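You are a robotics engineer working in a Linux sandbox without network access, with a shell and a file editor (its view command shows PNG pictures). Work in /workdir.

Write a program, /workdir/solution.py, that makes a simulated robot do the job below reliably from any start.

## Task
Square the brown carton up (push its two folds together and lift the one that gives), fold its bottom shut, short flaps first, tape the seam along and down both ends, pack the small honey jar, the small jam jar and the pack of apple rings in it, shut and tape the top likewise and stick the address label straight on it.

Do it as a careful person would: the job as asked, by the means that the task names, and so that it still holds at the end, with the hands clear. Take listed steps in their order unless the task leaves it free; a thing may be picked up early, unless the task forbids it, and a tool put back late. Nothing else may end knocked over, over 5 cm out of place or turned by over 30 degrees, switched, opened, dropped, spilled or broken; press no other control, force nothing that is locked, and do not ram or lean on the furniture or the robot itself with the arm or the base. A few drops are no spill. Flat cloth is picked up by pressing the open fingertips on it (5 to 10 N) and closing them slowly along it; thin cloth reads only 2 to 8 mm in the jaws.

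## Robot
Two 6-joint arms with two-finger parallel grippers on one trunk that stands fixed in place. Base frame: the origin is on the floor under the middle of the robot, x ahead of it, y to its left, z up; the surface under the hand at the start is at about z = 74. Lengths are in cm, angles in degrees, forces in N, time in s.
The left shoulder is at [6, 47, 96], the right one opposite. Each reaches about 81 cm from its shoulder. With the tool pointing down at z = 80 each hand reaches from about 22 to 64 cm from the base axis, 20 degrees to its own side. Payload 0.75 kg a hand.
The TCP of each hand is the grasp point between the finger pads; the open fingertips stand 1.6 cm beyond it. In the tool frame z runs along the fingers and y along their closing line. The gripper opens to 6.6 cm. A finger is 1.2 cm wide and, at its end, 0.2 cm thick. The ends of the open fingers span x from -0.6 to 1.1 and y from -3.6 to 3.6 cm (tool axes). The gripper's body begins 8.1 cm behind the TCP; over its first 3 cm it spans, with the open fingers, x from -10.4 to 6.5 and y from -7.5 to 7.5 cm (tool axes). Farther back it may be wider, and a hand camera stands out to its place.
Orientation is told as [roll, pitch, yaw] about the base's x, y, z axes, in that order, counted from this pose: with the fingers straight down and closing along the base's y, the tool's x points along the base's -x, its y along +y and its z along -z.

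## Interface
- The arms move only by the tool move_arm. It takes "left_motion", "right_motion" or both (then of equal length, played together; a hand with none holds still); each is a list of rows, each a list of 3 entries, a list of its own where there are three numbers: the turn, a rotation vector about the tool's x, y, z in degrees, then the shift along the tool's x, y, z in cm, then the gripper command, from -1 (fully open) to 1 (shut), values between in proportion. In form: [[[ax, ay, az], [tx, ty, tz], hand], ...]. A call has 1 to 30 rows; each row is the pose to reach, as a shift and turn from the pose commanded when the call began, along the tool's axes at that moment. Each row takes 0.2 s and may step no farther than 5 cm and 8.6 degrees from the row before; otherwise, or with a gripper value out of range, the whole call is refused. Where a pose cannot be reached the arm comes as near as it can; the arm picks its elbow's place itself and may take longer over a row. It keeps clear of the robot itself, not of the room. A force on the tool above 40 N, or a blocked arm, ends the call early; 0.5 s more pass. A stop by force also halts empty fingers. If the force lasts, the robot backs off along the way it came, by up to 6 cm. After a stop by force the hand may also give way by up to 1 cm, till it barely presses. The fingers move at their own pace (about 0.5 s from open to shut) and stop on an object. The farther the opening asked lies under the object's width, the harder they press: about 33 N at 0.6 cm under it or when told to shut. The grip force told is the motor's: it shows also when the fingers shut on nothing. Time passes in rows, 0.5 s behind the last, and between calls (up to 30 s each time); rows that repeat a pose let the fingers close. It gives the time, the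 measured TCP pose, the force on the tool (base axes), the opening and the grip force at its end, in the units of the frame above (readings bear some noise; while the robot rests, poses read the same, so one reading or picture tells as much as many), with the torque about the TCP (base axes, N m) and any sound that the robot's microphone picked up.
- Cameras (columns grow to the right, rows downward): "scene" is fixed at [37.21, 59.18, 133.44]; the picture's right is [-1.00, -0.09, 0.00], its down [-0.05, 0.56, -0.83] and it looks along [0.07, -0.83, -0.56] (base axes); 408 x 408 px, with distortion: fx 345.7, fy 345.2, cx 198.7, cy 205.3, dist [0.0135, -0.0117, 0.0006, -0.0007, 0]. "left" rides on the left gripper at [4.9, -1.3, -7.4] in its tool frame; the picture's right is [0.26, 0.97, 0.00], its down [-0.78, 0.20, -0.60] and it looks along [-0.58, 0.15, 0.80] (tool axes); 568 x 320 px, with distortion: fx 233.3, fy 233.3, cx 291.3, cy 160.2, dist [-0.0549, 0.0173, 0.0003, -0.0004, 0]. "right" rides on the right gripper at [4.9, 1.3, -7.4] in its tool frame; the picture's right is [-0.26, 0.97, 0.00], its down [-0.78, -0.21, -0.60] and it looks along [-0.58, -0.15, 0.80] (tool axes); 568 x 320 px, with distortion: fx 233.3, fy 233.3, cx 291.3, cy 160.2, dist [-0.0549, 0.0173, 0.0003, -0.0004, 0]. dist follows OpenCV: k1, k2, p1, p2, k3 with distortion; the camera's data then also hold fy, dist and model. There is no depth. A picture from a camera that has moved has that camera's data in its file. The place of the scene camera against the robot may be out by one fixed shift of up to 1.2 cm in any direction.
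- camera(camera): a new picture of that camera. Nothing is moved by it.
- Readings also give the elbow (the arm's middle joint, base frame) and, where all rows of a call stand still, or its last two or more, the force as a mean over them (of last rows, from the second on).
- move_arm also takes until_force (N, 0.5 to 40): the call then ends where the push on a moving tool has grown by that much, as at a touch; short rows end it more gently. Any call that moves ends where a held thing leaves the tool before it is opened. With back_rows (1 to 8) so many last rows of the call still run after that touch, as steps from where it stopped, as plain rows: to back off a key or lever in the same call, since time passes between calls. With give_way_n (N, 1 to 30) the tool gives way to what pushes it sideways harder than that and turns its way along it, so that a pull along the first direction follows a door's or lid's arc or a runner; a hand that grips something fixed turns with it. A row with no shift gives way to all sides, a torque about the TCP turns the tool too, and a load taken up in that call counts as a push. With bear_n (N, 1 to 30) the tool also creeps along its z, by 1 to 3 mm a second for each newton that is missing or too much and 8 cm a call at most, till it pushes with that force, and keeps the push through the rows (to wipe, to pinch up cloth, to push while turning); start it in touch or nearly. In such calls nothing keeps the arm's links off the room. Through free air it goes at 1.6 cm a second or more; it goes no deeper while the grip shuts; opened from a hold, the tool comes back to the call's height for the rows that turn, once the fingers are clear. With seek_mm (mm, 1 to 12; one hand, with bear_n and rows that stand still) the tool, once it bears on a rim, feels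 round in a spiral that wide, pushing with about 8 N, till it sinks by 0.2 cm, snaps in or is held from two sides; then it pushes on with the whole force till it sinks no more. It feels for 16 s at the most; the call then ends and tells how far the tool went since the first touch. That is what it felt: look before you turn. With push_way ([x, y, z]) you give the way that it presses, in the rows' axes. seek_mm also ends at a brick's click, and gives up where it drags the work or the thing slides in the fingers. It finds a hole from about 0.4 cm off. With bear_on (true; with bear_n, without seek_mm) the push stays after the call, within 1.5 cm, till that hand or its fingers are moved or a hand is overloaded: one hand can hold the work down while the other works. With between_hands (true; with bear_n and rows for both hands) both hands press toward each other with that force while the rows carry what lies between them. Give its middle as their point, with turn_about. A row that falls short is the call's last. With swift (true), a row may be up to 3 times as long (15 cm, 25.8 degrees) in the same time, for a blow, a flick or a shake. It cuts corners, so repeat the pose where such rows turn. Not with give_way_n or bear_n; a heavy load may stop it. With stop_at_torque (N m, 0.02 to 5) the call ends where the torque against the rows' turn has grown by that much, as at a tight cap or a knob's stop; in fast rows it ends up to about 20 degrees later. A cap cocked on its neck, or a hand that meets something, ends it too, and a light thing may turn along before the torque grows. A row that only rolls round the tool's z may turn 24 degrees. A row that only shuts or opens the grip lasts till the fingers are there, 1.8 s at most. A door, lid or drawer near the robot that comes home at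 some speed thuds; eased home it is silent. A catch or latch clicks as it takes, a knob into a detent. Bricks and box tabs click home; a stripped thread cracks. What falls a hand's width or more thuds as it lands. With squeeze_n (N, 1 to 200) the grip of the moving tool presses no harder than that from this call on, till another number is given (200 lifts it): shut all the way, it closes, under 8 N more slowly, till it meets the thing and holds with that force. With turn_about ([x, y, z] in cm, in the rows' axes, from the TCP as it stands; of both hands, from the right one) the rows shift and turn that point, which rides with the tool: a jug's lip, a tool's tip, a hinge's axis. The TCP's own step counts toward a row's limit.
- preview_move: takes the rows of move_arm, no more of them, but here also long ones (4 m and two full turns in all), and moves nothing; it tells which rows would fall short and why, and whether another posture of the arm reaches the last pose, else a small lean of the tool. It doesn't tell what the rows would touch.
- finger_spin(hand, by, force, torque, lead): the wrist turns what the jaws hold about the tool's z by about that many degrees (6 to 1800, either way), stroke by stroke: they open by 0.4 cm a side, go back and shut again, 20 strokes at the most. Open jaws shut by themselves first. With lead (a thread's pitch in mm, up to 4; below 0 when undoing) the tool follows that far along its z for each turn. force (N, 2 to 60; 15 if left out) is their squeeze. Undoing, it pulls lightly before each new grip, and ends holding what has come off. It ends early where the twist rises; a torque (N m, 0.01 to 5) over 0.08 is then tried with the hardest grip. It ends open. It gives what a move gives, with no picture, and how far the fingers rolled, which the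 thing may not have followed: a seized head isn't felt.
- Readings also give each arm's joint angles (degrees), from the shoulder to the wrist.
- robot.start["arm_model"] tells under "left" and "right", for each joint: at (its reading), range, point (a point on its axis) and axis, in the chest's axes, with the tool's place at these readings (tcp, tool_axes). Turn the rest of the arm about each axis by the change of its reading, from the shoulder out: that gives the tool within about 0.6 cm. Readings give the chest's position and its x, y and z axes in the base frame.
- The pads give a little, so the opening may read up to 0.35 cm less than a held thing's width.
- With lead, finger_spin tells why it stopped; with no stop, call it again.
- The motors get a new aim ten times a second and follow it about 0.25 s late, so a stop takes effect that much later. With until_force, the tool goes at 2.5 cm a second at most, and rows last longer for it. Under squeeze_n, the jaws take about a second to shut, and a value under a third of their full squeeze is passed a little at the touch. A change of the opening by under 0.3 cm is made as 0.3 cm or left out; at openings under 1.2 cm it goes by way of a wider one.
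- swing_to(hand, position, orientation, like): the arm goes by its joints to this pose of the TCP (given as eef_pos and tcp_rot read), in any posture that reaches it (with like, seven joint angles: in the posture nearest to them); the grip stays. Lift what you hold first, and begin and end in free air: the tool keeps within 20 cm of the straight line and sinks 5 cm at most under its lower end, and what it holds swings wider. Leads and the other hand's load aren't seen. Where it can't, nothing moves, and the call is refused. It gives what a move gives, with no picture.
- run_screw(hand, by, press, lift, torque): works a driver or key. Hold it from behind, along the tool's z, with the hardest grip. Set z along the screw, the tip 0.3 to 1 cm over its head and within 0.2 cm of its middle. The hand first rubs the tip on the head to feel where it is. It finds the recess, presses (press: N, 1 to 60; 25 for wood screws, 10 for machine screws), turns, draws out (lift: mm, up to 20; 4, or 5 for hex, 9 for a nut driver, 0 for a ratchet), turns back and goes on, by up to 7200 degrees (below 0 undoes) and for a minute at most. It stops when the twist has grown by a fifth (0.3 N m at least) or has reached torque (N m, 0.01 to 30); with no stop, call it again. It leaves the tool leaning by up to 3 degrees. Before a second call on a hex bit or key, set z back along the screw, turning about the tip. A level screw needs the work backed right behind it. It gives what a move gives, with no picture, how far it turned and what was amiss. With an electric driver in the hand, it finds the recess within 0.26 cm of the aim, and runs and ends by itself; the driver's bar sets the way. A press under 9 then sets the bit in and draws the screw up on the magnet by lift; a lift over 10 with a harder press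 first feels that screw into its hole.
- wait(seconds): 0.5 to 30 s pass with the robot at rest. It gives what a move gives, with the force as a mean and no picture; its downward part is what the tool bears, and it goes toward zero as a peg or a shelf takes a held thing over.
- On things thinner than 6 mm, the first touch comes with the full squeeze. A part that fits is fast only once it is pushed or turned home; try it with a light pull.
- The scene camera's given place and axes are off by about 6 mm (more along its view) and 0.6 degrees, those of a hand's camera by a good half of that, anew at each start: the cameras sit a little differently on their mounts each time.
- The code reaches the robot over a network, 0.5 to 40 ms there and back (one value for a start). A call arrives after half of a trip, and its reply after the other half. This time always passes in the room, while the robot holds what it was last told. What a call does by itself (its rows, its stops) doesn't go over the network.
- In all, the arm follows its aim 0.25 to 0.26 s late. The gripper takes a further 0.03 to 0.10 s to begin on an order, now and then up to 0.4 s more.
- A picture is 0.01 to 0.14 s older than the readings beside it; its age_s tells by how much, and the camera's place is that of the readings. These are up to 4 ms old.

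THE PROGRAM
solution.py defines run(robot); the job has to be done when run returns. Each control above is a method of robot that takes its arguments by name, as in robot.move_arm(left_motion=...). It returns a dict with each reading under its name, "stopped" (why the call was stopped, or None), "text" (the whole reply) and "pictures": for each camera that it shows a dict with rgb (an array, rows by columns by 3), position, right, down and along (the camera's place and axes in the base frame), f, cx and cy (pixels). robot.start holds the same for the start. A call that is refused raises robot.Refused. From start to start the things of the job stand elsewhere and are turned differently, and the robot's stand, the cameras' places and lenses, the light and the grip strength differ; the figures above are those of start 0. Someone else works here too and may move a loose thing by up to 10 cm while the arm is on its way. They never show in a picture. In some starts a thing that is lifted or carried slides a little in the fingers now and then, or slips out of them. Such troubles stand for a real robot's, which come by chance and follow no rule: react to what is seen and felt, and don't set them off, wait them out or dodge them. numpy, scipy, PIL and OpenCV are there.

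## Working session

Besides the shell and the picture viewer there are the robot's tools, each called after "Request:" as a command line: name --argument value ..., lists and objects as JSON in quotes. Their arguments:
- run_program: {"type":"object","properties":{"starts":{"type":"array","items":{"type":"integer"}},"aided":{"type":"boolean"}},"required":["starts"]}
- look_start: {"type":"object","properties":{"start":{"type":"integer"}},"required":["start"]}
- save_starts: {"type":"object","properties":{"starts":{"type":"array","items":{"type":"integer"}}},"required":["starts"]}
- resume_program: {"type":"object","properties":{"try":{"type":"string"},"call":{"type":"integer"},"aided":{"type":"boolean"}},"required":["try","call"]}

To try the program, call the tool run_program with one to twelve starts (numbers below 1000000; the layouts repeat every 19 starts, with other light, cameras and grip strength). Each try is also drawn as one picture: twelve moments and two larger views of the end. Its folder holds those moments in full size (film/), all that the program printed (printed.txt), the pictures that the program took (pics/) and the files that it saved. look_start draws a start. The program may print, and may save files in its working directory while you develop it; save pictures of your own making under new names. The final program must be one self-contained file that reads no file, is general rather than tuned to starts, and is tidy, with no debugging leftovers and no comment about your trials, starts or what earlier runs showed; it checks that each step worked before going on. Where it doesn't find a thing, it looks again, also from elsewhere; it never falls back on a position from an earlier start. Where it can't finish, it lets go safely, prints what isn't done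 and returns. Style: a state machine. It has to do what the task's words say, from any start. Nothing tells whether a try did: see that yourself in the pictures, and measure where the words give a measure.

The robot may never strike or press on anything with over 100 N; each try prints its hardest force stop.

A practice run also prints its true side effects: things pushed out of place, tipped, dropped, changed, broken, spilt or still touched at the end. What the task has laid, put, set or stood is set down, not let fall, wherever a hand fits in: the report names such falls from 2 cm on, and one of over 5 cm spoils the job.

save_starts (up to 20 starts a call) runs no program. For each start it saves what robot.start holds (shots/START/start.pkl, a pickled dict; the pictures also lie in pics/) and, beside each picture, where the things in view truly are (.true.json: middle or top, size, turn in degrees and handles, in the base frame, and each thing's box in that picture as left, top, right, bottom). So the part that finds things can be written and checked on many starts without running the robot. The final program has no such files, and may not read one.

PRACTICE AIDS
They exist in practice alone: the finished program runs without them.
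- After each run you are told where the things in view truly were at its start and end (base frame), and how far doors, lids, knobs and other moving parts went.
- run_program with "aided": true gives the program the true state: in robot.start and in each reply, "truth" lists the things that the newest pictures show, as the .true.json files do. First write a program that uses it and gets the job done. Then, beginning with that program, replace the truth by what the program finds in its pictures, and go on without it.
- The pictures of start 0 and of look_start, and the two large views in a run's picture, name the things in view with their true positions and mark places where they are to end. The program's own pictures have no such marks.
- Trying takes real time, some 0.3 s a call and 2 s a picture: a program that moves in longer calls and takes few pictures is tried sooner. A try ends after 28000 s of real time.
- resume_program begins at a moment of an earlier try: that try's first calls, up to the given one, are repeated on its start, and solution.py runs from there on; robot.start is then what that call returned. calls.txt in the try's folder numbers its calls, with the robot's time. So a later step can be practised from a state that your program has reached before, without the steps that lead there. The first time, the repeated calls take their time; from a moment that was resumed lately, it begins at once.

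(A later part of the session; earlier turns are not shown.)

```bash
cd /workdir; ls; ls dev dev/src; wc -l dev/src/*.py
```

```text
dev
pics
runs
shots
solution.py
start0
view
dev:
__pycache__
build.py
cal053.pkl
calls.py
crop.py
dry.py
dry2.py
dryall.sh
dryhooks.py
exp_close.py
exp_flap.py
exp_flip.py
exp_fold.py
exp_gun.py
exp_long.py
exp_pack.py
exp_square.py
exp_stand.py
exp_tape.py
exp_top.py
exp_vflip.py
gunlib.py
harness.py
layouts.pkl
layouts.py
lib.py
montage.py
old
report.py
show.py
src
sysid.py
sysid2.py
sysid3.py
vlib.py
x1.py

dev/src:
a_geometry.py
b_robot.py
c_vision.py
d_things.py
e_poses.py
f_bench.py
g_job.py
  148 dev/src/a_geometry.py
  312 dev/src/b_robot.py
  314 dev/src/c_vision.py
   99 dev/src/d_things.py
  121 dev/src/e_poses.py
  190 dev/src/f_bench.py
  479 dev/src/g_job.py
 1663 total
```

```bash
cd /workdir; cat dev/src/a_geometry.py dev/src/b_robot.py
```

```text
"""Square up a carton, tape its bottom, pack it, tape its top and label it.

Lengths are in cm, angles in degrees and forces in N; poses are 4x4 matrices in the base frame.
The carton's frame has u along the seam, w across it and z up.
"""
import collections
import functools
import itertools
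import re

import cv2
import numpy as np
from scipy.optimize import least_squares
from scipy.spatial.transform import Rotation

X, Y, Z = np.eye(3)
TABLE = 74.0
TABLE_EDGE = 27.0  # the table begins at this x or nearer
HANDS = ("left", "right")


# ---------------------------------------------------------------- geometry

def vec(*values):
    return np.array(values, float)


def unit(v):
    return np.asarray(v, float) / np.linalg.norm(v)


def sin(a):
    return np.sin(np.radians(a))


def cos(a):
    return np.cos(np.radians(a))


def wrap(a, period=360):
    return (a + period / 2) % period - period / 2


def heading(v):
    return np.degrees(np.arctan2(v[1], v[0]))


def rx(a):
    c, s = cos(a), sin(a)
    return np.array([[1, 0, 0], [0, c, -s], [0, s, c]])


def ry(a):
    c, s = cos(a), sin(a)
    return np.array([[c, 0, s], [0, 1, 0], [-s, 0, c]])


def rz(a):
    c, s = cos(a), sin(a)
    return np.array([[c, -s, 0], [s, c, 0], [0, 0, 1]])


def from_rotvec(v):
    return cv2.Rodrigues(np.radians(np.asarray(v, float)))[0]


def to_rotvec(R):
    return Rotation.from_matrix(R).as_rotvec(degrees=True)


def pose(p=(0, 0, 0), R=None):
    M = np.eye(4)
    M[:3, 3] = p
    if R is not None:
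        M[:3, :3] = R
    return M


def planar(x, y, yaw, z=TABLE):
    return pose((x, y, z), rz(yaw))


def twist(v):
    """The pose for three shifts and a rotation vector."""
    return pose(v[:3], from_rotvec(v[3:]))


def inverse(M):
    return pose(-M[:3, :3].T @ M[:3, 3], M[:3, :3].T)


def apply(M, points):
    return np.asarray(points, float) @ M[:3, :3].T + M[:3, 3]


def shifted(M, d):
    return pose(M[:3, 3] + d, M[:3, :3])


def backed(M, d):
    """The tool pose M drawn back along its fingers."""
    return shifted(M, -d * M[:3, 2])


def about(point, axis, angle):
    R = from_rotvec(unit(axis) * angle)
    return pose(point - R @ point, R)


def blend(A, B, s):
    turn = to_rotvec(A[:3, :3].T @ B[:3, :3])
    return pose(A[:3, 3] + (B[:3, 3] - A[:3, 3]) * s, A[:3, :3] @ from_rotvec(turn * s))


def distance(A, B):
    """Length and angle between two poses."""
    trace = np.trace(A[:3, :3].T @ B[:3, :3])
    return np.linalg.norm(A[:3, 3] - B[:3, 3]), np.degrees(np.arccos(np.clip((trace - 1) / 2, -1, 1)))


def aim(z, x):
    """The orientation whose z lies along z and whose x lies nearest to x."""
    z = unit(z)
    x = unit(x - z * np.dot(x, z))
    return np.column_stack([x, np.cross(z, x), z])


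def grid(xs, ys, zs):
    return np.array(np.meshgrid(xs, ys, zs), float).reshape(3, -1).T


def best_of(candidates, cost, rooms, enough):
    """The candidate that leaves most room, counted up to enough, for the least cost; and that room.

    rooms(candidate) yields the room that is left in each respect.
    """
    best, best_room, best_value = None, -99.0, -np.inf
    for candidate in sorted(candidates, key=cost):
        room, price = enough, cost(candidate)
        if room - price <= best_value:
            break
        for value in rooms(candidate):
            room = min(room, value)
            if room - price <= best_value:
                break
        else:
            best, best_room, best_value = candidate, room, room - price
    return best, best_room
# ---------------------------------------------------------------- the robot

OPEN = 6.6
TIP = 1.6  # the fingertips' place beyond the TCP
DOWN = np.diag([-1.0, 1, -1])


class Trouble(Exception):
    """A step did not turn out as it should."""


class Stopped(Trouble):
    """A move was cut short."""


def tip(point, R):
    """The tool pose that puts the middle between the fingertips at a point."""
    return pose(point - R[:, 2] * TIP, R)


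@functools.lru_cache(None)
def hand_points(gap=OPEN):
    """Points on the outside of the fingers, their rail, the camera, the housing and the wrist."""
    points = [grid([-2.3, 2.3], np.linspace(-7.5, 7.5, 9), [-8.1, -11]), grid([4.3, 6.6], [-2.6, 0, 2.6], [-7.7, -10.2]),
              grid([-3.5, 3.5], [-3, 3], [-13, -16, -20])]
    points += [grid([x], [-3, 0, 3], [z]) for x, z in ((-7, -12.5), (-8.7, -11.5), (-10.4, -10.5), (-13, -13), (-12, -15.5))]
    for back in (0, 1, 2, 3, 4.5, 6, 7.4):
        points.append(grid(vec(-1, 0, 1) * (0.6 + 0.324 * back), vec(-1, 1) * (gap / 2 + 0.2 + 0.306 * back), [TIP - back]))
    return np.vstack(points)


def clearance(points, solids):
    """The least distance from the points to the solids, each a pose, half sizes and a radius around them."""
    places, halves, radii = (np.array(column) for column in zip(*solids))
    x, y, z = (abs(places[:, :3, i] @ points.T - (places[:, :3, i] * places[:, :3, 3]).sum(1)[:, None]) - halves[:, i, None] for i in range(3))
    inside = np.minimum(np.maximum(np.maximum(x, y), z), 0)
    return ((np.sqrt(sum(np.maximum(beyond, 0) ** 2 for beyond in (x, y, z))) + inside).min(1) - radii).min()


class Arm:
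    """One arm: its kinematics, what its readings are off by and what it was last told."""

    UPPER, FORE, HAND, BEND = 30.585, 30.0, 19.972, 11.225
    FLANGE = ry(-90) @ DOWN
    LOW, HIGH = vec(-175, -104, 2, -175, -105, -175), vec(175, 70, 178, 175, 126, 175)
    SAG = vec(0, -1.03, -0.33, 0, 0, 0)  # by how much a command has to lead a joint: against weight,
    PLAY = vec(0.17, 1.0, 0.45, 0.28, 0.3, 0.22)  # against friction,
    STIFFNESS = vec(2.9, 4.3, 3.6, 1.15, 1.8, 0.38)  # and against a load (N m per degree)

    def __init__(self, hand, reply):
        self.hand = hand
        self.shoulder = vec(6, 47 if hand == "left" else -47, 96)
        self.base = pose(self.shoulder)
        self.signs = vec(-1, 1, 1, -1, 1, -1) if hand == "left" else np.ones(6)
        self.offset = np.zeros(6)
        self.trend = np.zeros(6)
        self.jaws = OPEN
        self.read(reply)
        self.rest()

    def read(self, reply):
        turn = Rotation.from_euler("xyz", reply[f"{self.hand}_tcp_rot"], degrees=True).as_matrix()
        self.told = pose(reply[f"{self.hand}_eef_pos"], turn @ DOWN)
        self.reading = self.refined(self.told, np.delete(reply[f"{self.hand}_joint angles"], 2) * self.signs)
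        self.gap = reply[f"{self.hand}_finger_gap"]

    def refined(self, told, reading):
        q = self.solve(self.base @ shifted(told, -self.shoulder), reading)
        return reading if abs(q - reading).max() > 3 else q

    def as_told(self, reading):
        """The tool pose that the robot itself reckons from these joint readings."""
        return self.chain(reading, pose(self.shoulder))[0]

    def rest(self):
        """Note that the arm is commanded to where it is."""
        self.command, self.goal, self.load = self.told, self.tool, np.zeros(6)

    @property
    def q(self):
        return self.reading + self.offset

    @property
    def tool(self):
        return self.forward(self.q)

    def chain(self, q, base=None):
        """The tool's pose, a point on each joint's axis, and these axes."""
        base = self.base if base is None else base
        waist = base[:3, :3] @ rz(q[0])
        elbow = base[:3, 3] + waist @ ry(q[1] + self.BEND) @ Z * self.UPPER
        fore = waist @ ry(q[1] + q[2] - 90)
        wrist = elbow + fore[:, 0] * self.FORE
        rolled = fore @ rx(q[3])
        bent = rolled @ ry(q[4])
        R = bent @ rx(q[5]) @ self.FLANGE
        return (pose(wrist + R[:, 2] * self.HAND, R), np.array([base[:3, 3]] * 2 + [elbow] + [wrist] * 3),
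                np.array([waist[:, 2], waist[:, 1], waist[:, 1], fore[:, 0], rolled[:, 1], bent[:, 0]]))

    def forward(self, q):
        return self.chain(q)[0]

    def solve(self, M, near=None):
        """Joint angles for a tool pose; with near, those of the nearer wrist posture. Out of reach, the elbow overshoots."""
        M = inverse(self.base) @ M
        d = M[:3, 3] - M[:3, 2] * self.HAND
        length = np.linalg.norm(d)
        span = min(max(length, 5), self.UPPER + self.FORE - 0.02)
        dip = np.degrees(np.arccos(d[2] / length))
        a, b = np.degrees(np.arccos([(m * m + span * span - n * n) / (2 * m * span)
                                     for m, n in ((self.UPPER, self.FORE), (self.FORE, self.UPPER))]))
        W = (rz(heading(d)) @ ry(dip + b - 90)).T @ M[:3, :3] @ self.FLANGE.T
        wrist = np.degrees([np.arctan2(W[1, 0], -W[2, 0]), np.arccos(min(max(W[0, 0], -1), 1)), np.arctan2(W[0, 1], W[0, 2])])
        q = vec(heading(d), dip - a - self.BEND, a + b + self.BEND - 4 * abs(length - span), *wrist)
        if near is None:
            return q
        return min((near + wrap(option - near) for option in (q, self.flipped(q))), key=lambda o: abs(o - near).sum())

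    @staticmethod
    def flipped(q):
        return wrap(q * vec(1, 1, 1, 1, -1, 1) + vec(0, 0, 0, 180, 0, 180))

    def margin(self, q):
        """Degrees left to the nearest joint limit or to the stretched elbow."""
        return min((q - self.offset - self.LOW).min(), (self.HIGH - q + self.offset).min(), q[2] - 22)

    def slack(self, M):
        """Degrees by which a pose lies within reach and away from the straight wrist."""
        q = self.solve(M)
        return min(self.margin(q * (1, 1, 1, 0, 1, 0)), q[4] - 6)

    def reach(self, M, near):
        """Joint angles within the limits for a tool pose; where need be, the tool leans about its fingertips."""
        q = self.solve(M, near)
        if self.margin(q) >= 1:
            return q

        def miss(q):
            N = self.forward(q)
            return np.r_[apply(N, Z * TIP) - apply(M, Z * TIP), to_rotvec(N[:3, :3].T @ M[:3, :3]) / 25]

        low, high = np.maximum(self.LOW + self.offset, vec(-999, -999, 22, -999, -999, -999)) + 1, self.HIGH + self.offset - 1
        best = least_squares(miss, np.clip(q, low + 0.01, high - 0.01), bounds=(low, high), xtol=1e-4)
        if np.linalg.norm(best.fun) > 1.3:
            raise Trouble(f"the {self.hand} hand does not reach {M[:3, 3].round()}")
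        return best.x

    def posture(self, way):
        """The joint angles at the start of a way from which all of it is best followed."""
        first = self.solve(way[0])
        poses = [blend(A, B, s) for A, B in zip(way, way[1:]) for s in np.linspace(0, 1, int(distance(A, B)[1] / 25) + 3)[1:]]
        options = []
        for start in (first, self.flipped(first)):
            joints = list(itertools.accumulate(poses, lambda q, M: self.solve(M, q), initial=start))
            least = min(self.margin(np.r_[0, 0, 90, q[3:]]) for q in joints)
            options.append((100 * min(least, 5) + 10 * min(least, 30) - abs(start - self.q).sum(), start))
        return self.reach(way[0], max(options, key=lambda option: option[0])[1])

    def between(self, A, B, near=None):
        """The poses from A to B on which the joints turn evenly."""
        a, b = self.reach(A, near), self.solve(B)
        b = self.reach(B, min(b, self.flipped(b), key=lambda q: abs(q - a).sum() - 50 * min(self.margin(q), 0)))
        return [self.forward(q) for q in np.linspace(a, b, int(abs(b - a).max() / 12) + 3)]

    def body(self, q, gap=OPEN):
        """Points on the hand and along the forearm."""
        M, joints, _ = self.chain(q)
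        fore = np.linspace(joints[3], joints[2], 6)
        return np.vstack([apply(M, hand_points(gap)), fore - 3.5 * Z, fore + 3 * Y, fore - 3 * Y])

    def commands(self, targets):
        """The poses to command so that the tool gets to each target's pose and exerts its load there."""
        q, trend, out = self.q, self.trend, []
        for M, load, _ in targets:
            new = self.reach(M, q)
            moving = abs(new - q) > 0.06
            trend, q = np.where(moving, np.sign(new - q), trend), np.where(moving, new, q)
            _, joints, axes = self.chain(new)
            torque = np.cross(axes, M[:3, 3] - joints) @ load[:3] / 100 + axes @ load[3:]
            lead = new - self.offset + self.SAG + self.PLAY * trend + torque / self.STIFFNESS
            out.append((self.as_told(np.clip(lead, self.LOW + 0.1, self.HIGH - 0.1)), trend))
        return out

    def stations(self, poses, loads, jaws):
        """A way as a list of (pose, load, opening) that begins with the present one; None keeps a value."""
        poses = np.reshape(self.goal if poses is None else poses, (-1, 4, 4))
        loads = np.atleast_2d(self.load if loads is None else np.asarray(loads, float))
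        loads = np.pad(loads, ((0, 0), (0, 6 - loads.shape[1])))
        openings = np.atleast_1d(self.jaws if jaws is None else jaws)
        first = (self.goal, self.load, self.jaws if len(openings) > 1 else openings[0])
        return [first] + [tuple(v[min(i, len(v) - 1)] for v in (poses, loads, openings)) for i in range(len(poses))]


class Rig:
    """Moves both arms by true tool poses and by the forces that the tools are to exert."""

    def __init__(self, robot):
        self.robot = robot
        self.arms = {hand: Arm(hand, robot.start) for hand in HANDS}
        self.heard = []

    def call(self, control, **arguments):
        try:
            reply = getattr(self.robot, control)(**arguments)
        except self.robot.Refused as refusal:
            raise Trouble(f"{control} was refused: {refusal}") from refusal
        for arm in self.arms.values():
            arm.read(reply)
        for line in reply["text"].splitlines():
            if line.startswith("heard:"):
                self.heard += [sound.strip() for sound in line[6:].split(",")]
        return reply

    def wait(self, seconds):
        self.call("wait", seconds=seconds)

    def swing(self, hand, q):
        arm = self.arms[hand]
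        M = arm.as_told(q - arm.offset)
        turn = Rotation.from_matrix(M[:3, :3] @ DOWN).as_euler("xyz", degrees=True)
        reply = self.call("swing_to", hand=hand, position=M[:3, 3].tolist(), orientation=turn.tolist(),
                          like=np.insert((q - arm.offset) * arm.signs, 2, 0).tolist())
        arm.command, arm.goal, arm.load = M, arm.forward(q), np.zeros(6)
        if reply["stopped"]:
            arm.rest()
            raise Stopped(reply["stopped"])

    def go(self, hand, poses=None, force=None, jaws=None, **options):
        self.move({hand: (poses, force, jaws)}, **options)

    def glide(self, hand, M, **options):
        """Carry something to a pose along the way on which the joints turn evenly."""
        arm = self.arms[hand]
        self.go(hand, arm.between(arm.goal, M, arm.q), turn=8, **options)

    def move(self, ways, step=2.5, turn=6.0, hold=0, **options):
        """Play a way (poses, loads, openings) for one hand or for each, in rows of at most step and turn."""
        stations = {hand: self.arms[hand].stations(*way) for hand, way in ways.items()}
        count = max(map(len, stations.values()))
        stations = {hand: way + way[-1:] * (count - len(way)) for hand, way in stations.items()}
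        targets = {hand: [] for hand in ways}
        for i in range(1, count):
            pairs = {hand: way[i - 1:i + 1] for hand, way in stations.items()}
            rows = max(np.max(vec(*distance(a[0], b[0]), np.linalg.norm(b[1] - a[1]), 1) / (step, turn, 2, 1)) for a, b in pairs.values())
            for hand, (a, b) in pairs.items():
                targets[hand] += [(blend(a[0], b[0], s), a[1] + (b[1] - a[1]) * s, a[2] + (b[2] - a[2]) * s)
                                  for s in np.linspace(0, 1, int(rows + 0.999) + 1)[1:]]
        targets = {hand: way + way[-1:] * hold for hand, way in targets.items()}
        for _ in range(4):
            done = self.play(targets, options)
            if done is None:
                return
            targets = {hand: way[done:] for hand, way in targets.items()}
        raise Stopped("the move is cut short again and again")

    def play(self, targets, options):
        """Send the targets as rows. Returns None, or the target to go on from after a harmless stop."""
        commands = {hand: self.arms[hand].commands(way) for hand, way in targets.items()}
        last, rows = {hand: self.arms[hand].command for hand in targets}, []
        for i in range(len(next(iter(targets.values())))):
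            parts = max(np.max(vec(*distance(last[hand], commands[hand][i][0])) / (4.9, 8.4)) for hand in targets)
            for s in np.linspace(0, 1, int(parts) + 2)[1:]:
                rows.append((i, {hand: blend(last[hand], commands[hand][i][0], s) for hand in targets}))
            last = rows[-1][1]
        for first in range(0, len(rows), 30):
            batch, motions = rows[first:first + 30], {}
            for hand in targets:
                steps = [(inverse(self.arms[hand].command) @ poses[hand], targets[hand][i][2]) for i, poses in batch]
                motions[f"{hand}_motion"] = [[to_rotvec(D[:3, :3]).tolist(), D[:3, 3].tolist(), float(1 - 2 * np.clip(jaws / OPEN, 0, 1))]
                                             for D, jaws in steps]
            reply = self.call("move_arm", **motions, **options)
            cut = reply["stopped"] or next((line for line in reply["text"].splitlines() if "hand out of reach" in line), None)
            row = re.search(r"stopped in row (\d+)", cut or "")
            i, poses = batch[min(int(row[1]), len(batch)) - 1 if row else -1]
            for hand in targets:
                arm = self.arms[hand]
                (arm.goal, arm.load, arm.jaws), arm.command, arm.trend = targets[hand][i], poses[hand], commands[hand][i][1]
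                if cut:
                    arm.rest()
            if cut and "left the tool" in cut and all(targets[hand][i][2] > 0.5 for hand in targets if f"({hand} hand)" in cut):
                return i
            if cut:
                raise Stopped(cut)
        return None

    def free(self, hand, joints, solids, gap=OPEN):
        """The least clearance from the solids while the joints go straight from each posture to the next."""
        arm = self.arms[hand]
        between = [q for a, b in zip(joints, joints[1:]) for q in np.linspace(a, b, int(abs((b - a) * (3, 3, 2, 1, 1, 0.7)).max() / 9) + 2)]
        return min(clearance(arm.body(q, gap), solids) for q in between)

    def travel(self, hand, way, solids):
        """Swing through free air to the first pose of a way, in the posture that suits all of it."""
        arm = self.arms[hand]
        goal = arm.posture(way)
        inward = [vec(0, 0, 0), vec(0, 0, 8), vec(-3, 0, 16), vec(-6, arm.shoulder[1] / 5, 22), vec(-10, arm.shoulder[1] / 2.5, 25)]
        ends = [[q for q in (arm.solve(shifted(arm.forward(end), d), end) for d in inward) if arm.margin(q) > 0] or [end] for end in (arm.q, goal)]
        needed = min(3.0, *(clearance(arm.body(q), solids) - 0.3 for q in (arm.q, goal)))
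        best = None
        for i, j in sorted(itertools.product(*(range(len(e)) for e in ends)), key=lambda pair: (max(pair), sum(pair))):
            joints = [arm.q, ends[0][i], ends[1][j], goal]
            room = self.free(hand, joints, solids)
            if best is None or room > best[0]:
                best = room, joints
            if room >= needed:
                break
        for a, b in zip(best[1], best[1][1:]):
            if abs(b - a).max() > 0.01:
                for q in np.linspace(a, b, int(abs((b - a) * (1.5, 1.5, 1.5, 1, 1, 0.4)).max() / 75) + 2)[1:]:
                    self.swing(hand, q)
```

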